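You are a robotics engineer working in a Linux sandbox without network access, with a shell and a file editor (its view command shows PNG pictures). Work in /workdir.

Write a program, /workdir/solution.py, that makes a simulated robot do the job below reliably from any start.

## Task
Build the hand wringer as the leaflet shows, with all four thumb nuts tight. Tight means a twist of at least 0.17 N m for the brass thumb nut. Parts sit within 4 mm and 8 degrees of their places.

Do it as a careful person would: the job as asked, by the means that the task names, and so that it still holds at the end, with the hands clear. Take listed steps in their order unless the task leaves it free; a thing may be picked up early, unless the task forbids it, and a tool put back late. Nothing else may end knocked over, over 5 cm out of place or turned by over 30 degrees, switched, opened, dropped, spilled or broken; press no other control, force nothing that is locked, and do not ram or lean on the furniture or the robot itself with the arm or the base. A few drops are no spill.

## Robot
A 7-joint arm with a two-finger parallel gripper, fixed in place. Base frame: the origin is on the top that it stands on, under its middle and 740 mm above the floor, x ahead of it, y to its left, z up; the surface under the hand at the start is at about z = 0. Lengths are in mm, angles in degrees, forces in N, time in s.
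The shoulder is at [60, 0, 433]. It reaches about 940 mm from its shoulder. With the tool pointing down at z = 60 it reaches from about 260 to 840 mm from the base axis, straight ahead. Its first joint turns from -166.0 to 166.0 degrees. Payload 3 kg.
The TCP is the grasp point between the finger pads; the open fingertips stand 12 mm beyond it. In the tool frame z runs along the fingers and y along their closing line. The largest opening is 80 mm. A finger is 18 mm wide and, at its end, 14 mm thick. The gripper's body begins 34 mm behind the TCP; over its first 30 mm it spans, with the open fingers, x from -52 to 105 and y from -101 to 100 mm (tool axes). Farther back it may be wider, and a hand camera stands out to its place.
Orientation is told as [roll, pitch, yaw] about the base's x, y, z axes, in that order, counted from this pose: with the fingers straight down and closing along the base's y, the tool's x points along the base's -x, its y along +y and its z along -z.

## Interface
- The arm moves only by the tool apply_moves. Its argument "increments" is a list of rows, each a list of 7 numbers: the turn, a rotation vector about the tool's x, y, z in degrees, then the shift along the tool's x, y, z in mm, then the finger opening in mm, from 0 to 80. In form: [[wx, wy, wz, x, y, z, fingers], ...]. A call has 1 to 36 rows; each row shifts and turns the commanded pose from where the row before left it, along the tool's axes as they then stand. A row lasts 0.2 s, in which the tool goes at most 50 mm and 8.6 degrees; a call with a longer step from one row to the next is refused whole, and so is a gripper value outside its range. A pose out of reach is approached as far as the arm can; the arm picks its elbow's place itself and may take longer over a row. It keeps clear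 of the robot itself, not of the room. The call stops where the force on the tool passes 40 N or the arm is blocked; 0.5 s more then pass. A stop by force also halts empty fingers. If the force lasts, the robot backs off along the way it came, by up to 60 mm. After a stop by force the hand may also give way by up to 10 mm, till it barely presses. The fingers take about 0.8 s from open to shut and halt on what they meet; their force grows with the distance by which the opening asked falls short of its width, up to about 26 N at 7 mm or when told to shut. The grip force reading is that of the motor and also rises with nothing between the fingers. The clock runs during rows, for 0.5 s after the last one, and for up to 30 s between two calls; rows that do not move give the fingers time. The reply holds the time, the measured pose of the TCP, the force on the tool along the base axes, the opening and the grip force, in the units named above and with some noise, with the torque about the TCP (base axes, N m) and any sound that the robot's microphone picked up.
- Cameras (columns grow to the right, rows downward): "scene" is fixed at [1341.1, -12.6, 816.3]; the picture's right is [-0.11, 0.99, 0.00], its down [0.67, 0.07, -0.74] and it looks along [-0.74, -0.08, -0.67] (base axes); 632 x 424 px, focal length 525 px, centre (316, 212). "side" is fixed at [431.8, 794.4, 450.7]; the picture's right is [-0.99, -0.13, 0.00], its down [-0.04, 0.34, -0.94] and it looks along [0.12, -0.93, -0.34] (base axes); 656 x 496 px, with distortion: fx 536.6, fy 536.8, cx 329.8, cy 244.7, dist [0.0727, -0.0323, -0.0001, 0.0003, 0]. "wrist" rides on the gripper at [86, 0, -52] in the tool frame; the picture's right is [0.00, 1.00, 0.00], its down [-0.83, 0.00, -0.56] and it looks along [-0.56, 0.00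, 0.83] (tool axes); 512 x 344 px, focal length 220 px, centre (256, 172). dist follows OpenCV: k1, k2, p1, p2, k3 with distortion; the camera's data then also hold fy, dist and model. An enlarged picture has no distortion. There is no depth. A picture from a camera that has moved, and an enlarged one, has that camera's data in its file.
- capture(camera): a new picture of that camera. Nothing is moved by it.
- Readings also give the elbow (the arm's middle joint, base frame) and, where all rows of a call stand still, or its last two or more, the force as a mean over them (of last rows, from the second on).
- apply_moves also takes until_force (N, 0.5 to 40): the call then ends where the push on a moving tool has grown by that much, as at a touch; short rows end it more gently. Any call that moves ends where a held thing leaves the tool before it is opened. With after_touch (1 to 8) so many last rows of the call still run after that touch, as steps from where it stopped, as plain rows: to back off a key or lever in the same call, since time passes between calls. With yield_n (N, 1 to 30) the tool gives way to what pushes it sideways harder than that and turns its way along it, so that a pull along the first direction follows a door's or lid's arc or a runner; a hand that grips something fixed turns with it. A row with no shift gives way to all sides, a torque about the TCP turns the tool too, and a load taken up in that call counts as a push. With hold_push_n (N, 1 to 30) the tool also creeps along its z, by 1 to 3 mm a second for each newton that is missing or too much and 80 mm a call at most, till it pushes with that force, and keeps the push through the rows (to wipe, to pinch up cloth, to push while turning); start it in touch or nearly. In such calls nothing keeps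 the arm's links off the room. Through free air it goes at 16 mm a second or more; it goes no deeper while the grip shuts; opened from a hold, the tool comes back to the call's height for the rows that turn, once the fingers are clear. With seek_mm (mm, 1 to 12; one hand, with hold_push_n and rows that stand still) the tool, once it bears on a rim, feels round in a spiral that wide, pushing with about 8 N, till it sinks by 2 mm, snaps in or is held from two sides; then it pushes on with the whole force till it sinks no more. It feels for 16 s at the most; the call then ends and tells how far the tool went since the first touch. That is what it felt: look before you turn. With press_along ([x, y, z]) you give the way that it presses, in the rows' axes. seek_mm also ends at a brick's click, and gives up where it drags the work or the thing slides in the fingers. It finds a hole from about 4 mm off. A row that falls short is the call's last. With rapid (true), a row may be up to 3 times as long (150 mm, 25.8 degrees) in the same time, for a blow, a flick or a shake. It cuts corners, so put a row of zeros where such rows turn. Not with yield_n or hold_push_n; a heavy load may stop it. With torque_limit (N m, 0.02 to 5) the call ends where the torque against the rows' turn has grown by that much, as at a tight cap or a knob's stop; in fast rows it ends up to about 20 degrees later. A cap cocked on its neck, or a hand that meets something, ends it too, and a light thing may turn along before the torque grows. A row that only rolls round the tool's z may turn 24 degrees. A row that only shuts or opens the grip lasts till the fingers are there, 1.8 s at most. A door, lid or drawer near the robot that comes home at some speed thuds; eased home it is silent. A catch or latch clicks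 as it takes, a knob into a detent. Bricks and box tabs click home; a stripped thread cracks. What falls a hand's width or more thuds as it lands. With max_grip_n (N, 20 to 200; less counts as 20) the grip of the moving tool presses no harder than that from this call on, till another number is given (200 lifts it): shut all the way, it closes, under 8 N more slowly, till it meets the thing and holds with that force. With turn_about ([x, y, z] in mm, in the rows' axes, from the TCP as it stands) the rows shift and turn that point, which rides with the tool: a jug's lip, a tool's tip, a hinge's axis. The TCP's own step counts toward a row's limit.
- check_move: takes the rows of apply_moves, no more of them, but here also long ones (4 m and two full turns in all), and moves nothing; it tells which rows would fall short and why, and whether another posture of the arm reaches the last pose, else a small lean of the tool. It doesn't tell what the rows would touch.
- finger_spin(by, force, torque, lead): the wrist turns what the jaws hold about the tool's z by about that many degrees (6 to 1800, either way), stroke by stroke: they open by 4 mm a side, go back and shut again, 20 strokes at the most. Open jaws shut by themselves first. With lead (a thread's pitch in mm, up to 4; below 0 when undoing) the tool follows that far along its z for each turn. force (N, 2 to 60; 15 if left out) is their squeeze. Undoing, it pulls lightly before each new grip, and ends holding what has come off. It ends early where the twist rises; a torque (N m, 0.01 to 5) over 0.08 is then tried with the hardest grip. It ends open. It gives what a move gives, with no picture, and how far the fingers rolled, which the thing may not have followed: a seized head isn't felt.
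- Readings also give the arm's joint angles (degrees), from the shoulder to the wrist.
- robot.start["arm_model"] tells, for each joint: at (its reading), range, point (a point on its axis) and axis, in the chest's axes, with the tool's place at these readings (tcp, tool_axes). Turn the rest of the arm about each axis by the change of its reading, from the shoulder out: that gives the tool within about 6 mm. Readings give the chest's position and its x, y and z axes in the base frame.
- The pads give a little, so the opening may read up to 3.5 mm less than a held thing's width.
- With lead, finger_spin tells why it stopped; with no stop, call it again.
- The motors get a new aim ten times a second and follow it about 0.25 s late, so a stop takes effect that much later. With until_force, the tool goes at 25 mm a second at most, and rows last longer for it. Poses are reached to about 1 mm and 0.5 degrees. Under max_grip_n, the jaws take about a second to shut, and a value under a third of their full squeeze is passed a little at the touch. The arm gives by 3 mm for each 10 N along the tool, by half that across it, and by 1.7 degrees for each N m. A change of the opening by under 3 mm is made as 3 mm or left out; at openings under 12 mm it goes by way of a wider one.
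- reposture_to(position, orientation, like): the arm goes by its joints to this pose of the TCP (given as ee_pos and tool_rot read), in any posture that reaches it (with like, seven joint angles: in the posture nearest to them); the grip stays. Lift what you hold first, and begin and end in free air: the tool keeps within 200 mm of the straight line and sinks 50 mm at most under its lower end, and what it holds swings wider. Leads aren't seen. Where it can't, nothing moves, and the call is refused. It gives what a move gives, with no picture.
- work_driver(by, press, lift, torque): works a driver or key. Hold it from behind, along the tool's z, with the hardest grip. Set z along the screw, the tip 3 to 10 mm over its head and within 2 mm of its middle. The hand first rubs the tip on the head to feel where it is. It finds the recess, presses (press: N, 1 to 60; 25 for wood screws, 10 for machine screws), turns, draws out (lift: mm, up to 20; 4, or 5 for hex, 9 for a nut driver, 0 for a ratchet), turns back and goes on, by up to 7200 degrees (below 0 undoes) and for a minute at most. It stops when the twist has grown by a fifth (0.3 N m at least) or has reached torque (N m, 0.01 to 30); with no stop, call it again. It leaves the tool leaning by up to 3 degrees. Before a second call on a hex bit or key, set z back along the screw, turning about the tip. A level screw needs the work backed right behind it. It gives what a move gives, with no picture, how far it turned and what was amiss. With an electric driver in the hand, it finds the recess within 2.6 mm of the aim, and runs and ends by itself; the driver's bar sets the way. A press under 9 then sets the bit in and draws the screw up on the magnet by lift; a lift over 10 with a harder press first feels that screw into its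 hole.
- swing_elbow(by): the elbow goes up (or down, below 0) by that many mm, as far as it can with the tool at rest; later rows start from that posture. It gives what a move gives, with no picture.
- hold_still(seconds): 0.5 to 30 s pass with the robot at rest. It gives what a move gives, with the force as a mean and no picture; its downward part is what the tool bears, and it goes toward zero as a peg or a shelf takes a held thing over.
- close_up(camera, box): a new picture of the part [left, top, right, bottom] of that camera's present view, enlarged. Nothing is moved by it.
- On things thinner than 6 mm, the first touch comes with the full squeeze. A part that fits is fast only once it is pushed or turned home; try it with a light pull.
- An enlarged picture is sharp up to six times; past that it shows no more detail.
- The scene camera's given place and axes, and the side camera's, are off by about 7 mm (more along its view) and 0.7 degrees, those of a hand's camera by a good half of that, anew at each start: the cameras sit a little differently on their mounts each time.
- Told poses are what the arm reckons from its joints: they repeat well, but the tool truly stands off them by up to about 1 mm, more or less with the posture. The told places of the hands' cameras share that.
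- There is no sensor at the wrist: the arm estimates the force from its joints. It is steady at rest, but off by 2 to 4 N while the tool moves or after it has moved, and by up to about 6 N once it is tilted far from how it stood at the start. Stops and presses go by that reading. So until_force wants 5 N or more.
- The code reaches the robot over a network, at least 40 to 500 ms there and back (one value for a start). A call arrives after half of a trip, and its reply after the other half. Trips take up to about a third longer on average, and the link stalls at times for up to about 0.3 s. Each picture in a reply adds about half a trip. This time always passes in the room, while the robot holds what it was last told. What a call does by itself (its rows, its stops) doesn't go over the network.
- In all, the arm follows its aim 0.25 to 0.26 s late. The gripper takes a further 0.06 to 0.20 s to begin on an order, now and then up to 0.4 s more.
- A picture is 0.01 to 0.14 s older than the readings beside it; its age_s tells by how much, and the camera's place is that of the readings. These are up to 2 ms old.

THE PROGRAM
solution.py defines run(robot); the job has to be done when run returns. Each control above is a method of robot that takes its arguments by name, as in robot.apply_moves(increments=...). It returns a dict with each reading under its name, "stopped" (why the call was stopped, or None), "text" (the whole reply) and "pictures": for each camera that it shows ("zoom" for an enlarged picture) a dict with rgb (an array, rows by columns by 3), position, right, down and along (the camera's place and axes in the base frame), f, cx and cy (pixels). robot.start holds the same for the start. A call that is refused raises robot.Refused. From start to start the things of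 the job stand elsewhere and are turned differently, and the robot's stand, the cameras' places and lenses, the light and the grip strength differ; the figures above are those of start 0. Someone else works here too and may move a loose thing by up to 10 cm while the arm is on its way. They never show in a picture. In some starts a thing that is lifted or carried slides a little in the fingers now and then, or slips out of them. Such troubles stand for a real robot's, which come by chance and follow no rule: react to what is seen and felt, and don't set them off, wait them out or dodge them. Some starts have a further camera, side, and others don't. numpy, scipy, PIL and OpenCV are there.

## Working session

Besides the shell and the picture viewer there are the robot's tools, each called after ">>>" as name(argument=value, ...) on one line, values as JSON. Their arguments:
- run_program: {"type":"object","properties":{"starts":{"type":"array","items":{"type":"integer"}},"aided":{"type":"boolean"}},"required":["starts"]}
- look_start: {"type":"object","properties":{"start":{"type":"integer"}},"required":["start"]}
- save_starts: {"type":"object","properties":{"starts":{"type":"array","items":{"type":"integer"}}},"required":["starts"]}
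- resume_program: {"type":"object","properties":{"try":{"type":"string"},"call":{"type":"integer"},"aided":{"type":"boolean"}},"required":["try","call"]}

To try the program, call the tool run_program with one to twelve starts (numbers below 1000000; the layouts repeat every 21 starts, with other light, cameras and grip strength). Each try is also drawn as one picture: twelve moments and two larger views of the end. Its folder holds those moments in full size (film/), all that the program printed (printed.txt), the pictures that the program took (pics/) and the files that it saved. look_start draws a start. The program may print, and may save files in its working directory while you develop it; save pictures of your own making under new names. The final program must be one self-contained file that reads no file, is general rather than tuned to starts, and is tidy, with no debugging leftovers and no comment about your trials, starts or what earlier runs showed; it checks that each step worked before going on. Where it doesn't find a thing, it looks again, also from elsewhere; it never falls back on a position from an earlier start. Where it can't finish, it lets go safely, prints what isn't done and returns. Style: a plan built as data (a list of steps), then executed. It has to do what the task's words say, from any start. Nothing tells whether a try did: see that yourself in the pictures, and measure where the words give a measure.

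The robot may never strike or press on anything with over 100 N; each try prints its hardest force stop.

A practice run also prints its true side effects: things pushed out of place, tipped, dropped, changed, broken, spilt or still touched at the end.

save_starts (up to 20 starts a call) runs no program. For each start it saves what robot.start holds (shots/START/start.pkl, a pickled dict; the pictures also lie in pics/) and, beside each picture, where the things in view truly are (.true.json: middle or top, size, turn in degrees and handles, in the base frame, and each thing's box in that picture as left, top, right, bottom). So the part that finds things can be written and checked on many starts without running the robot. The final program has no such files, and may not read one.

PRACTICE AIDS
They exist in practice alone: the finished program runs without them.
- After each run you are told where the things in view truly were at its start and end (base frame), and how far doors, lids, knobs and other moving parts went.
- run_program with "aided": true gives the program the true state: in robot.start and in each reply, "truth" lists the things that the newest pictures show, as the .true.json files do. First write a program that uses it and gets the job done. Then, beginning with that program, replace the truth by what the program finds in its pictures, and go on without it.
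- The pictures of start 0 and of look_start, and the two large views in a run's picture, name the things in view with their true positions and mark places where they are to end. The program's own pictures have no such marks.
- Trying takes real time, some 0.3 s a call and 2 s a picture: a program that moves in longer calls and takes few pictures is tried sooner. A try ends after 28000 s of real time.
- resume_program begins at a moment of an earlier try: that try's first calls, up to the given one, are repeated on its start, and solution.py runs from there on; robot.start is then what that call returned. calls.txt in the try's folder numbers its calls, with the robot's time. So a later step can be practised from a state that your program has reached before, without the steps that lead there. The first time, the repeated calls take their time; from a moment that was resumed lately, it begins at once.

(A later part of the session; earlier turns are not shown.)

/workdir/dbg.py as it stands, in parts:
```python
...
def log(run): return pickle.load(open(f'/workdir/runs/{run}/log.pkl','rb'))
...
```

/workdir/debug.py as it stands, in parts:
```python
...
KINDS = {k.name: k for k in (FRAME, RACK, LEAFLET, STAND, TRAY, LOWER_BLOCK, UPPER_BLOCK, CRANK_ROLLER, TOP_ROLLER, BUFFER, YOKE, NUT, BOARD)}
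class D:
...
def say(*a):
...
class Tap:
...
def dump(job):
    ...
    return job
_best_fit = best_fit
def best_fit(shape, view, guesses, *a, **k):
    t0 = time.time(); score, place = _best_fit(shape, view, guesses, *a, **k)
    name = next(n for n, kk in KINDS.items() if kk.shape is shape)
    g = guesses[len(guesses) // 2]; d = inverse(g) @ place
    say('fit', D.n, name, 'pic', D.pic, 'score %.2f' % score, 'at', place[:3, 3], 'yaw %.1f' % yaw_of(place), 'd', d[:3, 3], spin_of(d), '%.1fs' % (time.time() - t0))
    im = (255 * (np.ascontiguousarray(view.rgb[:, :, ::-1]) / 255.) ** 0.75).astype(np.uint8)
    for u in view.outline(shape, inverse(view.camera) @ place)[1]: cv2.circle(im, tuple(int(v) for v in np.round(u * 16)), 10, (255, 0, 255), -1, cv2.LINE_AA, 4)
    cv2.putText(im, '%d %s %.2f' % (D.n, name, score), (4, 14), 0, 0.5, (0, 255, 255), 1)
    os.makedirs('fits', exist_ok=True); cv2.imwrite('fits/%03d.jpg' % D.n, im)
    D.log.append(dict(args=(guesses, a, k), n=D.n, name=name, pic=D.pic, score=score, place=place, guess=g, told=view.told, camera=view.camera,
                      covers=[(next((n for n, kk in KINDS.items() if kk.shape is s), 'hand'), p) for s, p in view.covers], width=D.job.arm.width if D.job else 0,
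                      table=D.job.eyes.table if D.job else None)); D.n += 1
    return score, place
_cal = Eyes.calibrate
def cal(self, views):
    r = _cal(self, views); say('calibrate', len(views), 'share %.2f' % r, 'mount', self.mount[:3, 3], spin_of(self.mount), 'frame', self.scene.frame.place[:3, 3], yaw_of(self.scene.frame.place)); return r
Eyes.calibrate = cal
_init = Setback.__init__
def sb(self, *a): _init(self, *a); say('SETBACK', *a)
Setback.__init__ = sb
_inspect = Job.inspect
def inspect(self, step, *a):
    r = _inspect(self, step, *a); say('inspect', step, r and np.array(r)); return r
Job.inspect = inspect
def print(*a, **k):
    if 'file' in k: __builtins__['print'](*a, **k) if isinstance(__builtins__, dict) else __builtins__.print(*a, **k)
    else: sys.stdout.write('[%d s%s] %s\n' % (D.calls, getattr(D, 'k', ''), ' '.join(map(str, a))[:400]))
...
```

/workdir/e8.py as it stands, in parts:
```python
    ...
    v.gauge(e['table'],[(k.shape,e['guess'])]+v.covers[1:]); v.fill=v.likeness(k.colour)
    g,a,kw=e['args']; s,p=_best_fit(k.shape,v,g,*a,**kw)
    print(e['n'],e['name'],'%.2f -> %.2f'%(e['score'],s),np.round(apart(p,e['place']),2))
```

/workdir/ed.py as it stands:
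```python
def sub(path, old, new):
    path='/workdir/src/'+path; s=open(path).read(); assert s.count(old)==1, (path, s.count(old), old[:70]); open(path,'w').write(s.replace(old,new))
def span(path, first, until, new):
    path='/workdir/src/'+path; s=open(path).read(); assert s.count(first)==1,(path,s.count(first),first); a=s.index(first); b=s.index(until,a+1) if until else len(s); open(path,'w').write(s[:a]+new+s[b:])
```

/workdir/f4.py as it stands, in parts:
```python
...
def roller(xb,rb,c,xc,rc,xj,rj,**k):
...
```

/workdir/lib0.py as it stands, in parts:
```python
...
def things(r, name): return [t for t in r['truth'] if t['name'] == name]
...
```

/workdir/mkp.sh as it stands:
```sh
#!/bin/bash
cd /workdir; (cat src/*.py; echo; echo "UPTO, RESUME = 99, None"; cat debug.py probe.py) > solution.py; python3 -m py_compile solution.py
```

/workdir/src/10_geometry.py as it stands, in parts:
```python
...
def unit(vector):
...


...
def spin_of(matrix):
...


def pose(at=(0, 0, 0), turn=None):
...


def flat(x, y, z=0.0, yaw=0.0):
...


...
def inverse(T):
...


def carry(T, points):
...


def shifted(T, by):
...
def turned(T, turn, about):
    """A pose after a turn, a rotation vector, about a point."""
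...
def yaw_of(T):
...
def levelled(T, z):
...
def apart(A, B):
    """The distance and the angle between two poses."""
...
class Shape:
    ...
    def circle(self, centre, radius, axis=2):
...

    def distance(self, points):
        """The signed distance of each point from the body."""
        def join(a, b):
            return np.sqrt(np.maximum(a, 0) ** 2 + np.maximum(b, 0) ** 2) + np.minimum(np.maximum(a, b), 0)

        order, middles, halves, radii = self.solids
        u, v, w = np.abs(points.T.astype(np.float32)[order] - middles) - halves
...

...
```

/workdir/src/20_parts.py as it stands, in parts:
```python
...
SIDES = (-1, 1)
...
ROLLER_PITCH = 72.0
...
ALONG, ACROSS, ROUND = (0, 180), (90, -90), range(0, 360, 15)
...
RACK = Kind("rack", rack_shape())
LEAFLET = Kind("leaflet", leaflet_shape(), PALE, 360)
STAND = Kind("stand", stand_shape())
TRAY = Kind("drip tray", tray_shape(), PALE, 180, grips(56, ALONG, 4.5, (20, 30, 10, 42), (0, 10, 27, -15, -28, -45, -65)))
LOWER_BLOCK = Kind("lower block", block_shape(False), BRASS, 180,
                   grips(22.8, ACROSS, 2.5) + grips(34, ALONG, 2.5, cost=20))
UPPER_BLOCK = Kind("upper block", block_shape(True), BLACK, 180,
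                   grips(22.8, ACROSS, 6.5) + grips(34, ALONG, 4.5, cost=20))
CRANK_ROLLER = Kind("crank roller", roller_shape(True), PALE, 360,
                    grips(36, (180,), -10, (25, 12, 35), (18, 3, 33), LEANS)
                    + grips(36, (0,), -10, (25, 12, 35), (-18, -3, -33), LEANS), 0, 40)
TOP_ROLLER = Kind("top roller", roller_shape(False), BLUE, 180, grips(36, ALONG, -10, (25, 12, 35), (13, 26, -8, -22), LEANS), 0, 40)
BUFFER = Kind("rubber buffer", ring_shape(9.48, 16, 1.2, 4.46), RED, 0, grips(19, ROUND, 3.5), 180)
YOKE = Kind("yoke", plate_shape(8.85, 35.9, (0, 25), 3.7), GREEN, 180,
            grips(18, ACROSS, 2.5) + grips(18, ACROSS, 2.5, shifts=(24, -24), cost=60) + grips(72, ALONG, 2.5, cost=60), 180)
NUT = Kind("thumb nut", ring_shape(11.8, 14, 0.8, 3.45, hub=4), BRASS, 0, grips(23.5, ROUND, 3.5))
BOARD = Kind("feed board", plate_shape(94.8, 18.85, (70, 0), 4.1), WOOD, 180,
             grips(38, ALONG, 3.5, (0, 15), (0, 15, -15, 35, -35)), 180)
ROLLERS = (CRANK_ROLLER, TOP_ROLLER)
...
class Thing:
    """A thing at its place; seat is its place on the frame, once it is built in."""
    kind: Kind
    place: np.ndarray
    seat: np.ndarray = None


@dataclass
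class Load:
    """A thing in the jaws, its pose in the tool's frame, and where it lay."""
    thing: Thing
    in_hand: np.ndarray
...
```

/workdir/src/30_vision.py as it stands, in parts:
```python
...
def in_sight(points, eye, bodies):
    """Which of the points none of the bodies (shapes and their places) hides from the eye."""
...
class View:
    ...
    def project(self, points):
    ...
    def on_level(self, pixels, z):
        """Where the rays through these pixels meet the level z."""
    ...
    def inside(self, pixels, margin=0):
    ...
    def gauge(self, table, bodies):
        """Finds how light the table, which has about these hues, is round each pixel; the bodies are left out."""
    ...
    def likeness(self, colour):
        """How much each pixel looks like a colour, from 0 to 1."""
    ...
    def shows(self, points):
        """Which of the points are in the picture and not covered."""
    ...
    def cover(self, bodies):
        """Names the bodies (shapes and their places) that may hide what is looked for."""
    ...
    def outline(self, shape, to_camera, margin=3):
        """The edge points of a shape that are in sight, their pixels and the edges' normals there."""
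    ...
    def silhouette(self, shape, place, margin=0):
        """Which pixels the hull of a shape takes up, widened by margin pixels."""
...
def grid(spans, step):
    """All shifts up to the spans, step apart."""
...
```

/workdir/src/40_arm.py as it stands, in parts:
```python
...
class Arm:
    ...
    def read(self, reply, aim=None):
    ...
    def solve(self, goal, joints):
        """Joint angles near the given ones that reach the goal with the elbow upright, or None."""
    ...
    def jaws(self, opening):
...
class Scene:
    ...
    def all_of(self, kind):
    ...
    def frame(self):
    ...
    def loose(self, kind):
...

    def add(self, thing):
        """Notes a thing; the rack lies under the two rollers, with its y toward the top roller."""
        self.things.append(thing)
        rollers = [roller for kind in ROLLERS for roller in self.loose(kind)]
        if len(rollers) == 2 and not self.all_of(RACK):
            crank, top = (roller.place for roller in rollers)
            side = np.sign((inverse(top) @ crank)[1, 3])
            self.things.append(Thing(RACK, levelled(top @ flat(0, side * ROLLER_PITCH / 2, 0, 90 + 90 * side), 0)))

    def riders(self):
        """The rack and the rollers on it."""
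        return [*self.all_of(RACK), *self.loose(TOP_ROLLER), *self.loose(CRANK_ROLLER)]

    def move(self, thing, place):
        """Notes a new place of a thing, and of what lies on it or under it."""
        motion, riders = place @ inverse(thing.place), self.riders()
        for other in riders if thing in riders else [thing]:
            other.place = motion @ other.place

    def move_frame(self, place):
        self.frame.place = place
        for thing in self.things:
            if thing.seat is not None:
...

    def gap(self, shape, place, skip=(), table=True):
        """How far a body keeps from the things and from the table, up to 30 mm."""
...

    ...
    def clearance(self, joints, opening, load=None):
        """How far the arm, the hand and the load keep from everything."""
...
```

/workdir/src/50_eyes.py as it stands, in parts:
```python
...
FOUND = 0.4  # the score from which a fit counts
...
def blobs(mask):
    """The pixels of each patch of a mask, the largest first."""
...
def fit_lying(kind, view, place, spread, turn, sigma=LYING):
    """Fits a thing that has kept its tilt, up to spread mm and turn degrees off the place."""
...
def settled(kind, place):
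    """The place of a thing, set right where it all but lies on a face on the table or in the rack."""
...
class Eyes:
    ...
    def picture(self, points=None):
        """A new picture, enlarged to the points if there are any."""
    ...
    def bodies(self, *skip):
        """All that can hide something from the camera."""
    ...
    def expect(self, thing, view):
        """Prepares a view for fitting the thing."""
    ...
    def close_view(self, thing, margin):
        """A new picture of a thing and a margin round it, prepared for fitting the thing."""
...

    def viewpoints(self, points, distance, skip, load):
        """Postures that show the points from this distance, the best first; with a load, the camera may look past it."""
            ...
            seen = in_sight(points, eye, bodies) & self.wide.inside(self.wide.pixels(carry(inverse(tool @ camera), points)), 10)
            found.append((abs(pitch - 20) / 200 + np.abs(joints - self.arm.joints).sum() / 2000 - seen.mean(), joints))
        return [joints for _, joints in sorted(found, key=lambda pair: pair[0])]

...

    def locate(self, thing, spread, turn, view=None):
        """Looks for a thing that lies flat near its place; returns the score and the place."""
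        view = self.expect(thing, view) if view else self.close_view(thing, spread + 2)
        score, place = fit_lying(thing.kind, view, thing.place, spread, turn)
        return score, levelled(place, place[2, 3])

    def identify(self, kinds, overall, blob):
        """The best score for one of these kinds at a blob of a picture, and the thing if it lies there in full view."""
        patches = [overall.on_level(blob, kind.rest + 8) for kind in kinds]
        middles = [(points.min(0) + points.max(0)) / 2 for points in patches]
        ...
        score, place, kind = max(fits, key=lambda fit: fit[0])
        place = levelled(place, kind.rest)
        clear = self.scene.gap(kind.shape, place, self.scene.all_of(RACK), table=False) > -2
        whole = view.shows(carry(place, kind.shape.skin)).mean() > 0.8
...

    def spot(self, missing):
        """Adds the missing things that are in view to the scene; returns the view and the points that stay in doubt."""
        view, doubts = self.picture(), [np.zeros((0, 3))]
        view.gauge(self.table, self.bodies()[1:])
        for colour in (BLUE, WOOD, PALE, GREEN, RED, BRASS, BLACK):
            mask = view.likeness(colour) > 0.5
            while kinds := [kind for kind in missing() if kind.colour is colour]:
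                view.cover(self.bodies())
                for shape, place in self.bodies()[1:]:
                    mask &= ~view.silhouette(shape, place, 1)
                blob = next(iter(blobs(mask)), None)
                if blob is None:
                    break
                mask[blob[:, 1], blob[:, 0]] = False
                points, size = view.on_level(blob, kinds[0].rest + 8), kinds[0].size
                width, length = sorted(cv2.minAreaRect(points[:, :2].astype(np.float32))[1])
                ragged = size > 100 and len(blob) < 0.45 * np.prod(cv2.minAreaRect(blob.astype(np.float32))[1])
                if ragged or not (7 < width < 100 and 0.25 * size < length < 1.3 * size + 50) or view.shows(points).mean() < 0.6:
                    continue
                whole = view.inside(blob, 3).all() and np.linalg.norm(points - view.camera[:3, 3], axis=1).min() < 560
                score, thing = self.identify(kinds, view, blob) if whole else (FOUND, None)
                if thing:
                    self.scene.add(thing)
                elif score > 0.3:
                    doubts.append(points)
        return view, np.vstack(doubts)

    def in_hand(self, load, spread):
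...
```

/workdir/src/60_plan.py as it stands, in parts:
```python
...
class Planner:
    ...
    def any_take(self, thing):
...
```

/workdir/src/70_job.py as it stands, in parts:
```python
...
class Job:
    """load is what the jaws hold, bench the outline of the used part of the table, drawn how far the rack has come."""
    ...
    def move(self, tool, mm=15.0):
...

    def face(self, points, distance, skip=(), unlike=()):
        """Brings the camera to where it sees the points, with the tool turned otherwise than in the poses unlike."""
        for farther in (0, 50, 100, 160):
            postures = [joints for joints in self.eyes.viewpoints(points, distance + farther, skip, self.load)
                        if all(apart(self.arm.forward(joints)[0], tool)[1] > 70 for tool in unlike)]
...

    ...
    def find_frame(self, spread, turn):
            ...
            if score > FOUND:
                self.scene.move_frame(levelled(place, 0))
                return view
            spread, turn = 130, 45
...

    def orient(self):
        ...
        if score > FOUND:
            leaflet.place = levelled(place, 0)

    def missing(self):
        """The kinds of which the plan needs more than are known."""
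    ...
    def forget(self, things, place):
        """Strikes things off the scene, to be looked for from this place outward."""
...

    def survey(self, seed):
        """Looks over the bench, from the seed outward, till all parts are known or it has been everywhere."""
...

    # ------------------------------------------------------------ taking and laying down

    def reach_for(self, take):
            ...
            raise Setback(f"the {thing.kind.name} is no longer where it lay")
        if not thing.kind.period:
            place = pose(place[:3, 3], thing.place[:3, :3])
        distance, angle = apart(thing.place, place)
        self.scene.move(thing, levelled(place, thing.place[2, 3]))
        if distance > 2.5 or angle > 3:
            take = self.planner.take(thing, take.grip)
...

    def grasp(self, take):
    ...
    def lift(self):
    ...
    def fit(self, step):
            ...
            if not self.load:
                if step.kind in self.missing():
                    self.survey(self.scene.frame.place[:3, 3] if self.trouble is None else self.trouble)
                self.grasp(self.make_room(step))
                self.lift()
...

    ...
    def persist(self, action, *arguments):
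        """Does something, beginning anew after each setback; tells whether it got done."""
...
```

```bash
cd /workdir && python3 - <<'EOF'
from ed import *
# scene
span('40_arm.py','    def add(self, thing):','    def move(self, thing, place):','''    def add(self, thing):
        """Notes a thing; the rack lies under the two rollers, with its y toward the top roller."""
        self.things.append(thing)
        rollers = [roller for kind in ROLLERS for roller in self.loose(kind) if roller.racked]
        if thing.racked and self.all_of(RACK):
            rack = self.all_of(RACK)[0]
            places = [thing.place @ flat(0, side * ROLLER_PITCH / 2, -thing.kind.rest, yaw) for side in SIDES for yaw in ALONG]
            rack.place = min(places, key=lambda place: sum(apart(place, rack.place)))
        elif len(rollers) == 2 and not self.all_of(RACK):
            crank, top = (roller.place for roller in rollers)
            side = np.sign((inverse(top) @ crank)[1, 3])
            self.things.append(Thing(RACK, levelled(top @ flat(0, side * ROLLER_PITCH / 2, 0, 90 + 90 * side), 0)))

    def riders(self):
        """The rack and the rollers on it."""
        return [*self.all_of(RACK), *(roller for kind in ROLLERS[::-1] for roller in self.loose(kind) if roller.racked)]

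    def strewn(self):
        """The loose parts that are not on the rack."""
        return [thing for thing in self.things if thing.kind.grips and thing.seat is None and not thing.racked]

''')
sub('40_arm.py','''    def gap(self, shape, place, skip=(), table=True):''','''    def distance(self, points):
        """How far each point keeps from the things and from the table."""
        return np.min([points[:, 2]] + [t.kind.shape.distance(carry(inverse(t.place), points)) for t in self.things], 0)

    def gap(self, shape, place, skip=(), table=True):''')
sub('20_parts.py','''    seat: np.ndarray = None

''','''    seat: np.ndarray = None

    @property
    def racked(self):
        return self.kind in ROLLERS and abs(self.place[2, 3] - self.kind.rest) < 1 and self.place[2, 2] > 0.9999

''')
# eyes
sub('50_eyes.py','def viewpoints(self, points, distance, skip, load):','def viewpoints(self, points, distance, skip, load, best_pitch):')
sub('50_eyes.py','abs(pitch - 20) / 200','abs(pitch - best_pitch) / 200')
span('50_eyes.py','    def locate(self','    def identify(','''    def locate(self, thing, spread, turn, view=None):
        """Looks for a thing near its place; returns the score and the place, with the height and the tilt as they were."""
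        view = self.expect(thing, view) if view else self.close_view(thing, spread + 2)
        score, place = fit_lying(thing.kind, view, thing.place, spread, turn)
        before, after = (carry(T, thing.kind.shape.middle) for T in (thing.place, place))
        yaw = yaw_of(place @ inverse(thing.place))
        return score, shifted(turned(thing.place, yaw * Z, before), (after - before) * (1, 1, 0))

''')
sub('50_eyes.py','''        place = levelled(place, kind.rest)
''','')
sub('50_eyes.py','''    def spot(self, missing):
        """Adds the missing things that are in view to the scene; returns the view and the points that stay in doubt."""
        view, doubts = self.picture(), [np.zeros((0, 3))]
        view.gauge(self.table, self.bodies()[1:])
''','''    def spot(self, view, missing):
        """Adds the missing things that lie in a view as they were laid out; returns the points that stay in doubt."""
        doubts = [np.zeros((0, 3))]
''')
sub('50_eyes.py','''        return view, np.vstack(doubts)
''','''        view.cover(self.bodies())
        return np.vstack(doubts)

    def suspects(self, view, kind):
        """The points at which a lost thing may lie: where a view shows its colour, and not on a known thing."""
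        mask, eye = view.likeness(kind.colour) > 0.5, view.camera[:3, 3]
        for thing in self.scene.things:
            if thing.kind.colour is kind.colour or thing.kind in (STAND, LEAFLET):
                mask &= ~view.silhouette(thing.kind.shape, thing.place, 1)
        for blob in blobs(mask):
            ray = unit(view.on_level(blob.mean(0), 0) - eye)
            points = eye + np.arange(20, 620, 3)[:, None] * ray
            hits = points[self.scene.distance(points) < 0]
            if len(hits) and in_sight(hits[:1], eye, self.bodies()[:1])[0]:
                sides = np.sort(cv2.minAreaRect(blob.astype(np.float32))[1]) + 1
                width, length = sides * carry(inverse(view.camera), hits[0])[2] / view.f
                if width > 7 and 0.4 * kind.size < length < 1.4 * kind.size + 20 and len(blob) > 0.4 * sides.prod():
                    yield hits[0] - 12 * ray
''')
# job
sub('70_job.py','''    def face(self, points, distance, skip=(), unlike=()):''','''    def face(self, points, distance, skip=(), unlike=(), pitch=20):''')
sub('70_job.py','distance + farther, skip, self.load)','distance + farther, skip, self.load, pitch)')
span('70_job.py','    def survey(self, seed):','    # ------------------------------------------------------------ taking','''    def examine(self, kind, point):
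        """Looks at a point from up to three sides, and adds the thing to the scene if it lies there."""
        scene, tools, views, span = self.scene, [], [], 0.5 * kind.size + 22
        with contextlib.suppress(Setback):
            for _ in range(3):
                self.face(point + grid((span / 2, span / 2, 0), span / 4), 215 + 0.4 * kind.size, unlike=tools, pitch=0)
                tools.append(self.arm.tool)
                view = self.eyes.picture(point + grid((1, 1, 1), 1) * (span, span, 20))
                views.append(self.eyes.expect(Thing(kind, pose(point)), view))
        score, place = fit_tumbled(kind, views, point) if len(views) > 1 else (0, None)
        if score > FOUND:
            crossed = [t for t in scene.things if t.kind is not RACK and kind.shape.gap(t.kind.shape, inverse(place) @ t.place, 0) < -3]
            if all(t.kind.grips and t.seat is None for t in crossed):
                self.forget(crossed, place)
                scene.add(Thing(kind, settled(kind, place)))

    def retrieve(self, view, tried):
        """Examines the points of a view at which a lost thing may lie, but for those tried."""
        suspects = [(kind, point) for kind in self.missing() for point in self.eyes.suspects(view, kind)]
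        for kind, point in sorted(suspects, key=lambda suspect: np.linalg.norm(suspect[1] - self.trouble)):
            if kind in self.missing() and all(np.linalg.norm(point - other) > 18 for other in tried[kind]):
                tried[kind].append(point)
                self.examine(kind, point)
        return np.zeros((0, 3))

    def survey(self):
        """Looks over the bench, from the place of trouble outward, till all parts are known or it has been everywhere."""
        scene, eyes, first, tried = self.scene, self.eyes, self.bench is None, collections.defaultdict(list)
        points = carry(scene.frame.place, grid((690, 300, 0), 30) + (0, -60, 8 if first else 18))
        points = points[(np.linalg.norm((points - self.arm.points[0])[:, :2], axis=1) < 900) & (points[:, 0] > 120)]
        x, y, _ = carry(inverse(scene.all_of(LEAFLET)[0].place), points).T
        points = points[(np.abs(x) > 220) | (y < -5)]
        points = points[in_sight(points, np.array([600, 0, 5000]), eyes.bodies()[1:]) if first else scene.distance(points) > 2]
        seed = scene.frame.place[:3, 3] if self.trouble is None else self.trouble
        weights, leads = np.exp(-np.linalg.norm(points - seed, axis=1) / 160), np.zeros(len(points), bool)
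        near = np.linalg.norm(points[:, None] - points, axis=2) < 110
        for _ in range(16):
            if not self.missing():
                break
            patch = near[np.argmax(near @ (weights * np.where(leads, 100, 1)))]
            unseen = patch & (first | (weights > 0.1 * weights[patch].max()))
            weights[patch] *= 0.2
            leads[patch] = False
            try:
                self.face(points[unseen], 340)
            except Setback:
                weights[patch] *= 0.01
                continue
            view = eyes.picture()
            view.gauge(eyes.table, eyes.bodies()[1:])
            view.cover(eyes.bodies())
            self.trouble = seed
            doubts = eyes.spot(view, self.missing) if first else self.retrieve(view, tried)
            doubted = np.linalg.norm(points[:, None] - doubts[::5], axis=2).min(1, initial=99) < 45
            seen = view.inside(view.project(points), 20) & (np.linalg.norm(points - view.camera[:3, 3], axis=1) < 500)
            for shift in grid((12, 12, 0), 12)[::2]:
                seen &= view.shows(points + shift)
            weights[seen & ~doubted] *= 0.01
            leads |= doubted
        self.trouble = None
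        if first:
            corners = [carry(thing.place, thing.kind.shape.corners) for thing in scene.things[1:]]
            self.bench = ConvexHull(np.vstack([[np.zeros(3)], *corners])[:, :2]).equations

''')
sub('70_job.py','''                if step.kind in self.missing():
                    self.survey(self.scene.frame.place[:3, 3] if self.trouble is None else self.trouble)
''','''                if step.kind in self.missing() or self.trouble is not None:
                    self.survey()
''')
sub('70_job.py','''        if not thing.kind.period:
            place = pose(place[:3, 3], thing.place[:3, :3])
        distance, angle = apart(thing.place, place)
        self.scene.move(thing, levelled(place, thing.place[2, 3]))
''','''        if not thing.kind.period and abs(place[2, 2]) > 0.99:
            place = pose(place[:3, 3], thing.place[:3, :3])
        distance, angle = apart(thing.place, place)
        self.scene.move(thing, place)
''')
sub('70_job.py','self.scene.move_frame(levelled(place, 0))\n                return view','self.scene.move_frame(place)\n                return view')
sub('70_job.py','leaflet.place = levelled(place, 0)','leaflet.place = place')
s=open('debug.py').read()
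a=s.index('_best_fit = best_fit'); b=s.index('_cal = Eyes')
s=s[:a]+'''_best_fit = best_fit
def overlay(view, shape, place, text):
    im = (255 * (np.ascontiguousarray(view.rgb[:, :, ::-1]) / 255.) ** 0.75).astype(np.uint8)
    for u in view.outline(shape, inverse(view.camera) @ place)[1]: cv2.circle(im, tuple(int(v) for v in np.round(u * 16)), 10, (255, 0, 255), -1, cv2.LINE_AA, 4)
    cv2.putText(im, text, (4, 14), 0, 0.5, (0, 255, 255), 1); return im
def best_fit(shape, views, guesses, *a, **k):
    t0 = time.time(); score, place = _best_fit(shape, views, guesses, *a, **k); view = views[0]
    name = next(n for n, kk in KINDS.items() if kk.shape is shape)
    g = guesses[len(guesses) // 2]; d = inverse(g) @ place
    say('fit', D.n, name, 'pic', D.pic, 'score %.2f' % score, 'at', place[:3, 3], 'yaw %.1f' % yaw_of(place), *(('up', place[2, :3]) if len(views) > 1 else ('d', d[:3, 3], spin_of(d))), '%.1fs' % (time.time() - t0))
    os.makedirs('fits', exist_ok=True); cv2.imwrite('fits/%03d.jpg' % D.n, np.hstack([overlay(v, shape, place, '%d %s %.2f' % (D.n, name, score)) for v in views]))
    if len(views) == 1:
        D.log.append(dict(args=(guesses, a, k), n=D.n, name=name, pic=D.pic, score=score, place=place, guess=g, told=view.told, camera=view.camera,
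                      covers=[(next((n for n, kk in KINDS.items() if kk.shape is s), 'hand'), p) for s, p in view.covers], width=D.job.arm.width if D.job else 0,
                      table=D.job.eyes.table if D.job else None))
    D.n += 1
    return score, place
_tumbled = fit_tumbled
def fit_tumbled(kind, views, point):
    n = D.n; r = _tumbled(kind, views, point)
    say('examine', n, kind.name, 'point', point, 'views', len(views), 'score %.2f' % r[0], 'middle', carry(r[1], kind.shape.middle), 'up', r[1][2, :3])
    tr = [t for t in (D.truths[-1][1] if D.truths else []) if np.linalg.norm(np.array(t['centre']) - point) < 20 + kind.size / 2]
    for t in tr: say('   truth', t['name'], t['centre'], 'tilt', t.get('tilt'), t.get('foot_top_z'))
    vs = [dict(rgb=v.rgb, f=v.f, centre=v.centre, camera=v.camera, table=v.table.astype(np.float16), width=D.job.arm.width, covers=[(next((n for n, kk in KINDS.items() if kk.shape is s), 'hand'), p) for s, p in v.covers]) for v in views]
    pickle.dump(dict(kind=kind.name, views=vs, point=point, truth=tr, result=r), open('exam%03d_%d.pkl' % (n, D.calls), 'wb'))
    return r
'''+s[b:]
open('debug.py','w').write(s)
EOF
sed -i 's/_best_fit(k.shape,v,g/_best_fit(k.shape,[v],g/' e8.py
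cat > probe.py <<'EOF'
def run(robot):
    tap = Tap(robot); job = D.job = Job(tap); t0 = time.time()
    try:
        job.persist(job.orient); job.survey(); arm = job.arm
        rng = np.random.default_rng(int(abs(robot.start['ee_pos'][0]) * 10))
        for kind in (NUT, LOWER_BLOCK, UPPER_BLOCK, BUFFER, YOKE, NUT, LOWER_BLOCK, UPPER_BLOCK, BUFFER, BOARD, TRAY, TOP_ROLLER, CRANK_ROLLER):
            try:
                for thing in job.scene.loose(kind):
                    take = job.planner.any_take(thing)
                    if take: break
                else: continue
                job.grasp(take); job.lift()
                h = rng.uniform(20, 120); job.move(shifted(arm.tool, h * Z))
                goal = turned(arm.tool, np.r_[rng.uniform(-18, 18, 2), 0] * (1 if kind.size < 100 else 0.3), arm.tool[:3, 3]); q = arm.solve(goal, arm.joints)
                if q is not None and job.scene.clearance(q, arm.width, job.load) > 10: job.move(goal)
                say('DROP', kind.name, 'from', h + 30, thing.place[:3, 3]); job.load = None; arm.jaws(take.opening); job.forget([thing], arm.tool)
                job.survey()
                if job.missing():
                    print('not found', kind.name); say('NOT FOUND', [(t['name'], t['centre'], t.get('tilt')) for t in tap.capture(camera='scene')['truth']]); job.scene.things.append(Thing(kind, flat(2000, 2000)))
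            except Setback as e: print('setback', e); job.load = None; arm.jaws(60); job.persist(job.rise)
    except Exception:
        say(traceback.format_exc()); print(traceback.format_exc()[-300:])
    finally:
        pickle.dump(D.log, open('log.pkl', 'wb')); pickle.dump(D.truths, open('truths.pkl', 'wb')); print('calls', D.calls, 'real %.0f' % (time.time() - t0))
EOF
./mkp.sh; export OMP_NUM_THREADS=1 OPENBLAS_NUM_THREADS=1; python3 e8.py 036_start14 "range(20,400,6)" 2>&1 | awk '{printf "%s | ", $0} END{print ""}' | cut -c1-2500
```

```text
[0 s] 20 thumb nut 0.88 -> 0.88 [0. 0.] | [0 s] 26 top roller 0.78 -> 0.78 [0. 0.] | [0 s] 32 lower block 0.23 -> 0.22 [0.09 0.26] | [0 s] 38 drip tray 0.67 -> 0.67 [0. 0.] | [0 s] 44 frame 0.68 -> 0.68 [0. 0.] | [0 s] 50 lower block 0.80 -> 0.78 [0.08 0.03] | [0 s] 56 lower block 0.74 -> 0.74 [0.54 0.18] | [0 s] 62 lower block 0.80 -> 0.78 [0.08 0.03] | [0 s] 68 crank roller 0.73 -> 0.73 [0. 0.] | [0 s] 74 frame 0.68 -> 0.68 [0. 0.] | [0 s] 80 top roller 0.66 -> 0.66 [0. 0.] | [0 s] 86 upper block 0.66 -> 0.67 [0.23 0.07] | [0 s] 92 frame 0.70 -> 0.70 [0. 0.] | [0 s] 98 upper block 0.56 -> 0.57 [0.1  0.01] | [0 s] 104 rubber buffer 0.48 -> 0.56 [0.81 0.41] | [0 s] 110 frame 0.75 -> 0.75 [0. 0.] | [0 s] 116 rubber buffer 0.35 -> 0.34 [0.58 0.21] | [0 s] 122 yoke 0.75 -> 0.75 [0. 0.] | [0 s] 128 frame 0.73 -> 0.73 [0. 0.] | [0 s] 134 yoke 0.36 -> 0.36 [0. 0.] | [0 s] 140 thumb nut 0.77 -> 0.78 [0.03 0.01] | [0 s] 146 frame 0.70 -> 0.70 [0. 0.] | [0 s] 152 thumb nut 0.79 -> 0.81 [0.14 0.09] | [0 s] 158 frame 0.61 -> 0.61 [0. 0.] | [0 s] 164 thumb nut 0.74 -> 0.75 [0.04 0.01] | [0 s] 170 frame 0.71 -> 0.71 [0. 0.] | [0 s] 176 thumb nut 0.39 -> 0.39 [0. 0.] | [0 s] 182 thumb nut 0.52 -> 0.52 [0. 0.] | [0 s] 188 thumb nut 0.76 ->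 0.76 [0. 0.] | [0 s] 194 feed board 0.73 -> 0.73 [0.02 0.  ] | [0 s] 200 feed board 0.93 -> 0.93 [0. 0.] | [0 s] 206 frame 0.58 -> 0.58 [0.05 0.01] | 
```

>>> run_program(starts=[0,14,7,10], aided=true)

```text
start 0: the program ran to its end; ended at 726 s after 396 calls; force stops 0; side effects: none; picture: runs/040_start0/film.png
truly, at the start (base frame, mm): wringer frame middle [528.0, -207.0, 75.0], turned 136.0 degrees; drip tray middle [248.0, 60.0, 7.0], turned -115.0 degrees; crank roller middle [790.0, -441.0, 40.0], turned -113.0 degrees; top roller middle [735.0, -387.0, 40.0], turned -113.0 degrees; lower block middle [543.0, 64.0, 7.0], turned 124.0 degrees; upper block middle [551.0, -76.0, 11.0], turned 141.0 degrees; rubber buffer middle [460.0, 1.0, 8.0], turned 165.0 degrees; cheek yoke middle [404.0, -39.0, 5.0], turned -140.0 degrees; feed board middle [765.0, -137.0, 5.0], turned 134.0 degrees; lower block middle [498.0, 98.0, 7.0], turned 161.0 degrees; upper block middle [423.0, 21.0, 11.0], turned 136.0 degrees; rubber buffer middle [457.0, 137.0, 8.0], turned 136.0 degrees; cheek yoke middle [362.0, -58.0, 5.0], turned -129.0 degrees; feed board middle [702.0, -166.0, 5.0], turned 137.0 degrees; brass thumb nut middle [345.0, -117.0, 7.0], turned 149.0 degrees; brass thumb nut middle [283.0, -34.0, 7.0], turned 125.0 degrees
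truly, at the end (base frame, mm): wringer frame middle [528.0, -207.0, 75.0], turned 136.0 degrees; drip tray middle [248.0, 60.0, 7.0], turned -119.0 degrees; crank roller middle [790.0, -441.0, 40.0], turned -113.0 degrees; top roller middle [737.0, -390.0, 40.0], turned -113.0 degrees; lower block middle [556.0, 41.0, 11.0], turned -75.0 degrees; upper block middle [557.0, -81.0, 11.0], turned 140.0 degrees; rubber buffer middle [517.0, -101.0, 18.0], turned 155.0 degrees; cheek yoke middle [404.0, -39.0, 5.0], turned -140.0 degrees; feed board middle [769.0, -136.0, 5.0], turned 132.0 degrees; lower block middle [553.0, 65.0, 7.0], turned 106.0 degrees; upper block middle [557.0, 2.0, 11.0], turned 175.0 degrees; rubber buffer middle [456.0, 137.0, 8.0], turned 131.0 degrees; cheek yoke middle [362.0, -57.0, 5.0], turned -129.0 degrees; feed board middle [702.0, -166.0, 5.0], turned 137.0 degrees; brass thumb nut middle [345.0, -117.0, 7.0], turned 149.0 degrees; brass thumb nut middle [283.0, -34.0, 7.0], turned 125.0 degrees
[227 s] not found yoke
[347 s] setback something is in the way of the jaws at the feed board
[396 s] calls 396 real 699

start 14: the program ran to its end; ended at 692 s after 430 calls; force stops 0; side effects: pressed on wk shelf2 with the arm or base; picture: runs/040_start14/film.png
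truly, at the start (base frame, mm): wringer frame middle [557.0, 204.0, 75.0], turned 174.0 degrees; drip tray middle [130.0, 330.0, 7.0], turned -65.0 degrees; crank roller middle [862.0, 180.0, 40.0], turned -73.0 degrees; top roller middle [784.0, 187.0, 40.0], turned -73.0 degrees; lower block middle [372.0, 383.0, 7.0], turned -178.0 degrees; upper block middle [333.0, 321.0, 11.0], turned 179.0 degrees; rubber buffer middle [235.0, 413.0, 8.0], turned 164.0 degrees; cheek yoke middle [264.0, 264.0, 5.0], turned -109.0 degrees; feed board middle [655.0, 423.0, 5.0], turned -176.0 degrees; lower block middle [297.0, 389.0, 7.0], turned -154.0 degrees; upper block middle [266.0, 318.0, 11.0], turned 170.0 degrees; rubber buffer middle [239.0, 370.0, 8.0], turned -178.0 degrees; cheek yoke middle [356.0, 256.0, 5.0], turned -79.0 degrees; feed board middle [615.0, 344.0, 5.0], turned 175.0 degrees; brass thumb nut middle [319.0, 159.0, 7.0], turned -156.0 degrees; brass thumb nut middle [212.0, 167.0, 7.0], turned -168.0 degrees
truly, at the end (base frame, mm): wringer frame middle [557.0, 204.0, 75.0], turned 174.0 degrees; drip tray middle [126.0, 330.0, 7.0], turned -68.0 degrees; crank roller middle [861.0, 180.0, 40.0], turned -74.0 degrees; top roller middle [785.0, 190.0, 40.0], turned -73.0 degrees; lower block middle [404.0, 393.0, 7.0], turned -121.0 degrees; upper block middle [339.0, 317.0, 11.0], turned -179.0 degrees; rubber buffer middle [158.0, 467.0, 8.0], turned -116.0 degrees; cheek yoke middle [274.0, 261.0, 5.0], turned -109.0 degrees; feed board middle [655.0, 423.0, 5.0], turned -176.0 degrees; lower block middle [297.0, 396.0, 7.0], turned -170.0 degrees; upper block middle [329.0, 399.0, 11.0], turned 25.0 degrees; rubber buffer middle [243.0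, 306.0, 8.0], turned 175.0 degrees; cheek yoke middle [356.0, 255.0, 5.0], turned -79.0 degrees; feed board middle [615.0, 346.0, 5.0], turned 177.0 degrees; brass thumb nut middle [319.0, 159.0, 7.0], turned -156.0 degrees; brass thumb nut middle [212.0, 167.0, 7.0], turned -168.0 degrees
[112 s] setback the upper block has slipped out of the jaws
[383 s] not found feed board
[430 s] calls 430 real 684

start 7: the program ran to its end; ended at 858 s after 457 calls; force stops 0; side effects: none; picture: runs/040_start7/film.png
truly, at the start (base frame, mm): wringer frame middle [541.0, -266.0, 75.0], turned 148.0 degrees; drip tray middle [242.0, 63.0, 7.0], turned -142.0 degrees; crank roller middle [763.0, -510.0, 40.0], turned -128.0 degrees; top roller middle [724.0, -443.0, 40.0], turned -128.0 degrees; lower block middle [530.0, 51.0, 7.0], turned 150.0 degrees; upper block middle [549.0, -71.0, 11.0], turned 128.0 degrees; rubber buffer middle [454.0, 57.0, 8.0], turned 132.0 degrees; cheek yoke middle [421.0, -30.0, 5.0], turned -144.0 degrees; feed board middle [742.0, -136.0, 5.0], turned 134.0 degrees; lower block middle [503.0, 122.0, 7.0], turned 122.0 degrees; upper block middle [364.0, 47.0, 11.0], turned 122.0 degrees; rubber buffer middle [449.0, 124.0, 8.0], turned 131.0 degrees; cheek yoke middle [371.0, -71.0, 5.0], turned -109.0 degrees; feed board middle [719.0, -234.0, 5.0], turned 139.0 degrees; brass thumb nut middle [357.0, -179.0, 7.0], turned 149.0 degrees; brass thumb nut middle [299.0, -12.0, 7.0], turned 170.0 degrees
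truly, at the end (base frame, mm): 
[88 s] setback the lower block is no longer where it lay
[409 s] not found feed board
[457 s] calls 457 real 789

start 10: the program ran to its end; ended at 1263 s after 606 calls; force stops 0; side effects: wr buffer0 on the floor; picture: runs/040_start10/film.png
truly, at the start (base frame, mm): wringer frame middle [536.0, 163.0, 75.0], turned -168.0 degrees; drip tray middle [102.0, 287.0, 7.0], turned -97.0 degrees; crank roller middle [799.0, 191.0, 40.0], turned -97.0 degrees; top roller middle [731.0, 228.0, 40.0], turned -97.0 degrees; lower block middle [343.0, 380.0, 7.0], turned -168.0 degrees; upper block middle [258.0, 252.0, 11.0], turned 166.0 degrees; rubber buffer middle [285.0, 390.0, 8.0], turned 148.0 degrees; cheek yoke middle [192.0, 208.0, 5.0], turned -90.0 degrees; feed board middle [528.0, 381.0, 5.0], turned 174.0 degrees; lower block middle [277.0, 337.0, 7.0], turned 159.0 degrees; upper block middle [212.0, 292.0, 11.0], turned 175.0 degrees; rubber buffer middle [206.0, 336.0, 8.0], turned -163.0 degrees; cheek yoke middle [332.0, 185.0, 5.0], turned -69.0 degrees; feed board middle [553.0, 305.0, 5.0], turned -178.0 degrees; brass thumb nut middle [298.0, 114.0, 7.0], turned -168.0 degrees; brass thumb nut middle [195.0, 166.0, 7.0], turned 166.0 degrees
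truly, at the end (base frame, mm): 
[168 s] setback the lower block has slipped out of the jaws
[260 s] setback the jaws have not closed on the thumb nut
[395 s] not found rubber buffer
[404 s] setback the feed board has slipped out of the jaws
[414 s] setback something is in the way of the jaws at the drip tray
[593 s] not found top roller
[603 s] setback the crank roller has slipped out of the jaws
[606 s] calls 606 real 1164
```

```bash
cd /workdir && for s in 0 14 7 10; do echo "== $s"; grep -E "DROP|examine|truth|NOT FOUND|SETBACK" runs/040_start$s/trace.txt | sed 's/  */ /g; s/point \[[^]]*\]//; s/views //; s/middle//' | cut -c1-110 | grep -v "truth" ; done | awk '{printf "%s\n",$0}' | head -170
```

```text
== 0
[64] DROP thumb nut from 60.57063931484741 [508.11 -27.12 60.07]
[79] examine 36 thumb nut  3 score 0.80  [424.44 -96.28 3.71] up [ 0. -0. 1.]
[89] DROP lower block from 101.79703408850354 [543.96 65.42 100.52]
[102] examine 38 lower block  3 score 0.83  [550.17 55.03 12.26] up [-1. 0. -0.]
[113] DROP upper block from 87.34526689736605 [426.95 17.8 87.22]
[128] examine 40 upper block  3 score 0.21  [ 429.39 -103. 7.74] up [-0.57 0.02 0.82]
[137] examine 41 upper block  3 score 0.80  [558.55 3.53 11.12] up [-0. 0. 1.]
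[146] DROP rubber buffer from 51.54544066318476 [457.55 137.4 50.8 ]
[159] examine 43 rubber buffer  3 score 0.90  [457.02 137.7 8.67] up [ 0. -0. 1.]
[169] DROP yoke from 58.60818209776032 [363.95 -57.58 58.2 ]
[182] examine 45 yoke  3 score 0.25  [377.09 -55.26 15.87] up [-0.88 0.41 0.25]
[228] NOT FOUND [('wringer frame', [528.0, -207.0, 75.0], 0), ('drip tray', [248.0, 60.0, 7.0], 0), ('crank ro
[238] DROP thumb nut from 85.73184611524692 [621.17 -38.79 86.66]
[251] examine 47 thumb nut  3 score 0.22  [ 571.9 -150.61 10.58] up [-0. 0.86 0.51]
[261] examine 48 thumb nut  3 score 0.41  [ 745.4 -316.29 23.09] up [ 0. 1. -0.03]
[271] DROP lower block from 101.14455309863952 [503.73 96.07 100.97]
[284] examine 50 lower block  3 score 0.58  [555.76 45.45 13.15] up [-1. 0. 0.04]
[293] examine 51 lower block  3 score 0.83  [553.89 65.93 7.67] up [-0. -0. -1.]
[303] DROP upper block from 110.35151726394108 [552.17 -74.27 108.7 ]
[316] examine 53 upper block  3 score 0.79  [558.1 -80.03 11.07] up [-0. -0. 1.]
[327] DROP rubber buffer from 130.04499921526917 [463.1 -2.85 131.39]
[340] examine 55 rubber buffer  3 score 0.80  [518.13 -99.95 18.84] up [0. 0. 1.]
[347] SETBACK something is in the way of the jaws at the feed board
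[360] DROP drip tray from 72.15948271030989 [251.8 59.5 74.94]
[373] examine 58 drip tray  3 score 0.89  [249.4 60.14 10.49] up [ 0.01 0.03 -1. ]
[383] DROP top roller from 67.66270263868819 [ 735.11 -385.36 107.27]
[396] examine 60 top roller  3 score 0.82  [ 738.32 -388.61 40.45] up [-0. 0. 1.]
== 14
[66] DROP thumb nut from 62.59862221225063 [503.26 405.08 63.13]
[79] examine 39 thumb nut  3 score 0.83  [390.94 437.42 3.35] up [-0. -0. 1.]
[89] DROP lower block from 118.95787264098297 [368.08 381.79 118.19]
[102] examine 41 lower block  3 score 0.77  [404.98 393.54 7.59] up [-0. -0. 1.]
[112] SETBACK the upper block has slipped out of the jaws
[125] DROP rubber buffer from 51.4207406887448 [238.96 368.41 49.19]
[138] examine 44 rubber buffer  3 score 0.83  [244.04 306.98 8.23] up [-0. 0.01 1. ]
[147] examine 45 upper block  3 score 0.74  [340.04 317.89 10.46] up [-0. -0. 1.]
[157] DROP yoke from 149.04378357433427 [265.97 263.69 147.58]
[170] examine 47 yoke  3 score 0.87  [275.16 261.92 5.01] up [ 0.01 -0. 1. ]
[181] DROP thumb nut from 108.48033038911956 [441.28 340.42 107.69]
[196] examine 49 thumb nut  3 score 0.81  [422.08 271.27 9.79] up [-0.09 -0.41 0.91]
[207] DROP lower block from 79.9472662495049 [295.17 387.84 78.73]
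[220] examine 51 lower block  3 score 0.83  [297.32 396.97 7.41] up [-0. -0. 1.]
[230] DROP upper block from 121.14313347235417 [272.7 320.26 122.55]
[243] examine 53 upper block  3 score 0.75  [330.36 399.75 10.72] up [-0. -0. 1.]
[253] DROP rubber buffer from 58.541710351740385 [233.49 416.49 59.02]
[266] examine 55 rubber buffer  3 score 0.87  [159.19 467.6 8.1 ] up [-0. 0. 1.]
[276] DROP feed board from 136.08218004969544 [617.43 343.87 136.72]
[289] examine 57 feed board  3 score 0.18  [608.17 373.92 19.79] up [ 0.08 -1. 0.04]
[298] examine 58 feed board  3 score 0.48  [841.93 203.24 63.18] up [-0.01 -1. -0.06]
[310] examine 59 crank roller  3 score 0.73  [854.02 208.45 40.62] up [-0. 0. 1.]
[322] examine 60 feed board  3 score 0.17  [626.77 405.86 18.35] up [0.06 0.88 0.47]
[334] examine 61 feed board  3 score 0.37  [844.82 205.84 59.72] up [ 0.02 -0.99 -0.1 ]
[367] examine 62 feed board  3 score 0.15  [641.08 378.62 17.54] up [-0.04 1. 0.04]
[376] examine 63 feed board  3 score 0.40  [847.66 204.2 47.64] up [-0.07 -0.76 0.65]
[377] SETBACK the arm was stopped: the arm was blocked (forearm on something outside); the commanded pose is n
[378] SETBACK the arm was stopped: the arm was blocked (forearm on something outside); the commanded pose is n
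[379] SETBACK the arm was stopped: the arm was blocked (forearm on something outside); the commanded pose is n
[380] SETBACK the arm was stopped: the arm was blocked (forearm on something outside); the commanded pose is n
[384] NOT FOUND [('wringer frame', [557.0, 204.0, 75.0], 0), ('drip tray', [130.0, 330.0, 7.0], 0), ('crank ro
[394] DROP drip tray from 91.51707899961224 [130.46 331.21 92.55]
[407] examine 65 drip tray  3 score 0.95  [127.07 330.2 9.7 ] up [-0.01 -0.04 -1. ]
[417] DROP top roller from 66.13982350965045 [783.53 187.11 106.59]
[430] examine 67 top roller  3 score 0.77  [786.62 190.89 40.2 ] up [-0. -0. 1.]
== 7
[68] DROP thumb nut from 89.71750836548824 [ 356.36 -174.28 90.66]
[83] examine 43 thumb nut  3 score 0.80  [ 269.67 -123.1 3.36] up [-0. -0.01 1. ]
[88] SETBACK the lower block is no longer where it lay
[101] DROP upper block from 73.85861019344696 [545.44 -70.78 73.31]
[114] examine 46 upper block  3 score 0.83  [511.95 -80.08 10.26] up [-0.01 0. 1. ]
[123] examine 47 lower block  3 score 0.85  [581.34 17.86 7.36] up [ 0. -0. 1.]
[133] DROP rubber buffer from 87.84142037737557 [451.72 126.55 87.57]
[146] examine 49 rubber buffer  3 score 0.88  [429.54 170.92 8.43] up [ 0. -1. 0.]
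[155] DROP yoke from 91.73172203277267 [372.16 -70.6 91.7 ]
[168] examine 51 yoke  3 score 0.43  [382.77 -64.2 10.22] up [-1. 0.04 -0.03]
[178] DROP thumb nut from 102.72641445265103 [494.6 -34.14 102.64]
[191] examine 53 thumb nut  3 score 0.81  [ 590.93 -128.11 3.36] up [-0.01 -0. 1. ]
[201] DROP lower block from 133.215203912346 [505.01 116.67 133.31]
[214] examine 55 lower block  3 score 0.84  [508.95 88.24 6.13] up [-0. 0. -1.]
[224] DROP upper block from 83.24902433399005 [359.52 48.27 84.59]
[237] examine 57 upper block  3 score 0.60  [335.97 74.42 16.3 ] up [ 0. -1. -0.01]
[247] DROP rubber buffer from 91.7379018035426 [458.62 61.08 91.52]
[260] examine 59 rubber buffer  3 score 0.89  [587.52 53.48 8.71] up [0. 1. 0.]
[270] DROP feed board from 93.00535532472975 [ 721.6 -233.39 92.73]
[283] examine 61 feed board  3 score 0.16  [ 730.07 -200.58 21.13] up [-0.05 0.87 0.5 ]
[295] examine 62 feed board  3 score 0.20  [ 765.29 -483.73 51.47] up [-0.06 0.87 0.49]
[307] examine 63 feed board  3 score 0.32  [ 724.56 -229.45 9.67] up [-0.05 -0.04 1. ]
[322] examine 64 feed board  3 score 0.14  [ 712.05 -170.74 14.41] up [ 0.03 -0.84 0.54]
[331] examine 65 feed board  3 score 0.28  [ 761.8 -477.53 58.71] up [-0.06 0.86 0.51]
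[346] examine 66 feed board  3 score 0.17  [ 722.18 -193.25 24.78] up [-0.04 1. 0.04]
[358] examine 67 feed board  3 score 0.33  [ 765.36 -473.49 59.31] up [-0.09 0.88 0.47]
[370] examine 68 feed board  3 score 0.28  [ 768.46 -477.59 49.93] up [-0.15 0.84 0.51]
[385] examine 69 feed board  3 score 0.29  [ 772.19 -462.86 60.24] up [-0.11 0.88 0.47]
[403] examine 70 feed board  3 score 0.27  [ 770.83 -475.87 47.82] up [0.03 0.86 0.5 ]
[410] NOT FOUND []
[420] DROP drip tray from 108.5929365253869 [240. 62.87 110.8 ]
[433] examine 72 drip tray  3 score 0.87  [237.63 63.16 9.09] up [ 0. -0. -1.]
[444] DROP top roller from 87.52099346740293 [ 725.68 -442.61 128.34]
[457] examine 74 top roller  3 score 0.85  [ 719.34 -450.25 40.15] up [-0. 0. 1.]
== 10
[63] DROP thumb nut from 119.25669144597235 [295.62 118.39 119.64]
[76] examine 36 thumb nut  3 score 0.79  [224.97 294.25 7.56] up [-0. -0.01 1. ]
[88] examine 37 upper block  3 score 0.24  [191.5 158.18 -0.67] up [-0.49 0.76 -0.43]
[99] examine 38 upper block  3 score 0.30  [438.88 66.84 4.31] up [-0.87 0.25 0.43]
[109] examine 39 upper block  3 score 0.81  [260.06 255.38 10.58] up [-0. -0. 1.]
[120] examine 40 upper block  3 score 0.28  [477.8 74.01 0.63] up [-0.86 0.51 0.01]
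[131] examine 41 upper block  3 score 0.20  [363.61 311.71 2.07] up [-0.03 -0.87 0.49]
[140] examine 42 upper block  3 score 0.23  [271.77 324.19 0.93] up [-0.07 0.48 -0.87]
[149] examine 43 upper block  3 score 0.17  [424.61 304.05 5.72] up [-0.02 0.84 0.55]
[158] examine 44 upper block  3 score 0.75  [168.73 317. 10.46] up [-0.01 -0. 1. ]
[168] SETBACK the lower block has slipped out of the jaws
[181] DROP upper block from 55.41981208896052 [258.06 253.08 56.43]
[195] examine 47 upper block  3 score 0.79  [241.68 211.91 10.83] up [ 0. -0. 1.]
[204] examine 48 lower block  3 score 0.74  [284.71 307.58 11.62] up [-1. -0. 0.01]
[214] DROP rubber buffer from 50.88441796963574 [208.7 332.77 50.39]
[227] examine 50 rubber buffer  3 score 0.82  [267.77 278.08 8.11] up [-0. 0.01 1. ]
[237] DROP yoke from 78.63522343727719 [332.39 184.54 78.3 ]
[251] examine 52 yoke  3 score 0.87  [330.87 183.79 5.4 ] up [-0.01 0. 1. ]
[260] SETBACK the jaws have not closed on the thumb nut
[273] DROP lower block from 87.99497044579252 [347.22 383.03 88.38]
[286] examine 55 lower block  3 score 0.83  [379.96 399.25 6.77] up [-0. 0.01 -1. ]
[296] DROP upper block from 50.53965799357066 [164.02 316.06 51.74]
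[309] examine 57 upper block  3 score 0.31  [147.78 293.49 5.23] up [-0.88 0.06 -0.47]
[318] examine 58 upper block  3 score 0.32  [281.85 295.87 4.69] up [-0.84 -0.53 -0.05]
[327] examine 59 upper block  3 score 0.66  [241.2 211.77 10.54] up [-0. 0. 1.]
[337] DROP rubber buffer from 95.38809602318491 [286.95 389.48 95.57]
[359] examine 61 rubber buffer  3 score 0.32  [772.68 81.29 26.14] up [-0. -1. 0.04]
[374] SETBACK the camera can't be brought there
[396] NOT FOUND []
[404] SETBACK the feed board has slipped out of the jaws
[414] SETBACK something is in the way of the jaws at the drip tray
[427] DROP top roller from 93.5110653744629 [728.61 229.16 133.08]
[440] examine 65 top roller  3 score 0.78  [730.94 237.59 40.18] up [ 0. -0. 1.]
[449] examine 66 feed board  3 score 0.31  [787.87 216.23 62.91] up [-0.06 -1. 0.05]
[458] examine 67 feed board  3 score 0.41  [785.45 210.82 49.22] up [-0. 0.87 0.49]
[470] examine 68 crank roller  3 score 0.78  [802.87 221.94 40.14] up [-0. -0. 1.]
[482] examine 69 feed board  3 score 0.39  [792.21 223.03 61.6 ] up [-0.03 -1. 0.06]
[491] examine 70 feed board  3 score 0.18  [558.09 327.92 12.09] up [ 0. -0.5 0.87]
[503] examine 71 feed board  3 score 0.16  [553.4 319.89 10.81] up [-0.08 -0.87 0.49]
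[515] examine 72 feed board  3 score 0.39  [789.87 226.86 62.77] up [ 0.04 -0.99 -0.1 ]
[530] examine 73 feed board  3 score 0.13  [548.29 317.6 19.91] up [-0.12 -0.99 0.02]
[542] examine 74 feed board  3 score 0.18  [787.66 199.9 39.65] up [ 0.03 -0.81 0.59]
[554] examine 75 feed board  3 score 0.05  [ 38.45 684.97 26.88] up [0.21 0.87 0.45]
[566] examine 76 feed board  3 score 0.39  [788.98 215.98 49.67] up [-0.01 -1. -0.1 ]
[584] examine 77 feed board  3 score 0.17  [520.83 342.31 19.68] up [0.03 0.51 0.86]
[594] NOT FOUND []
[603] SETBACK the crank roller has slipped out of the jaws
```

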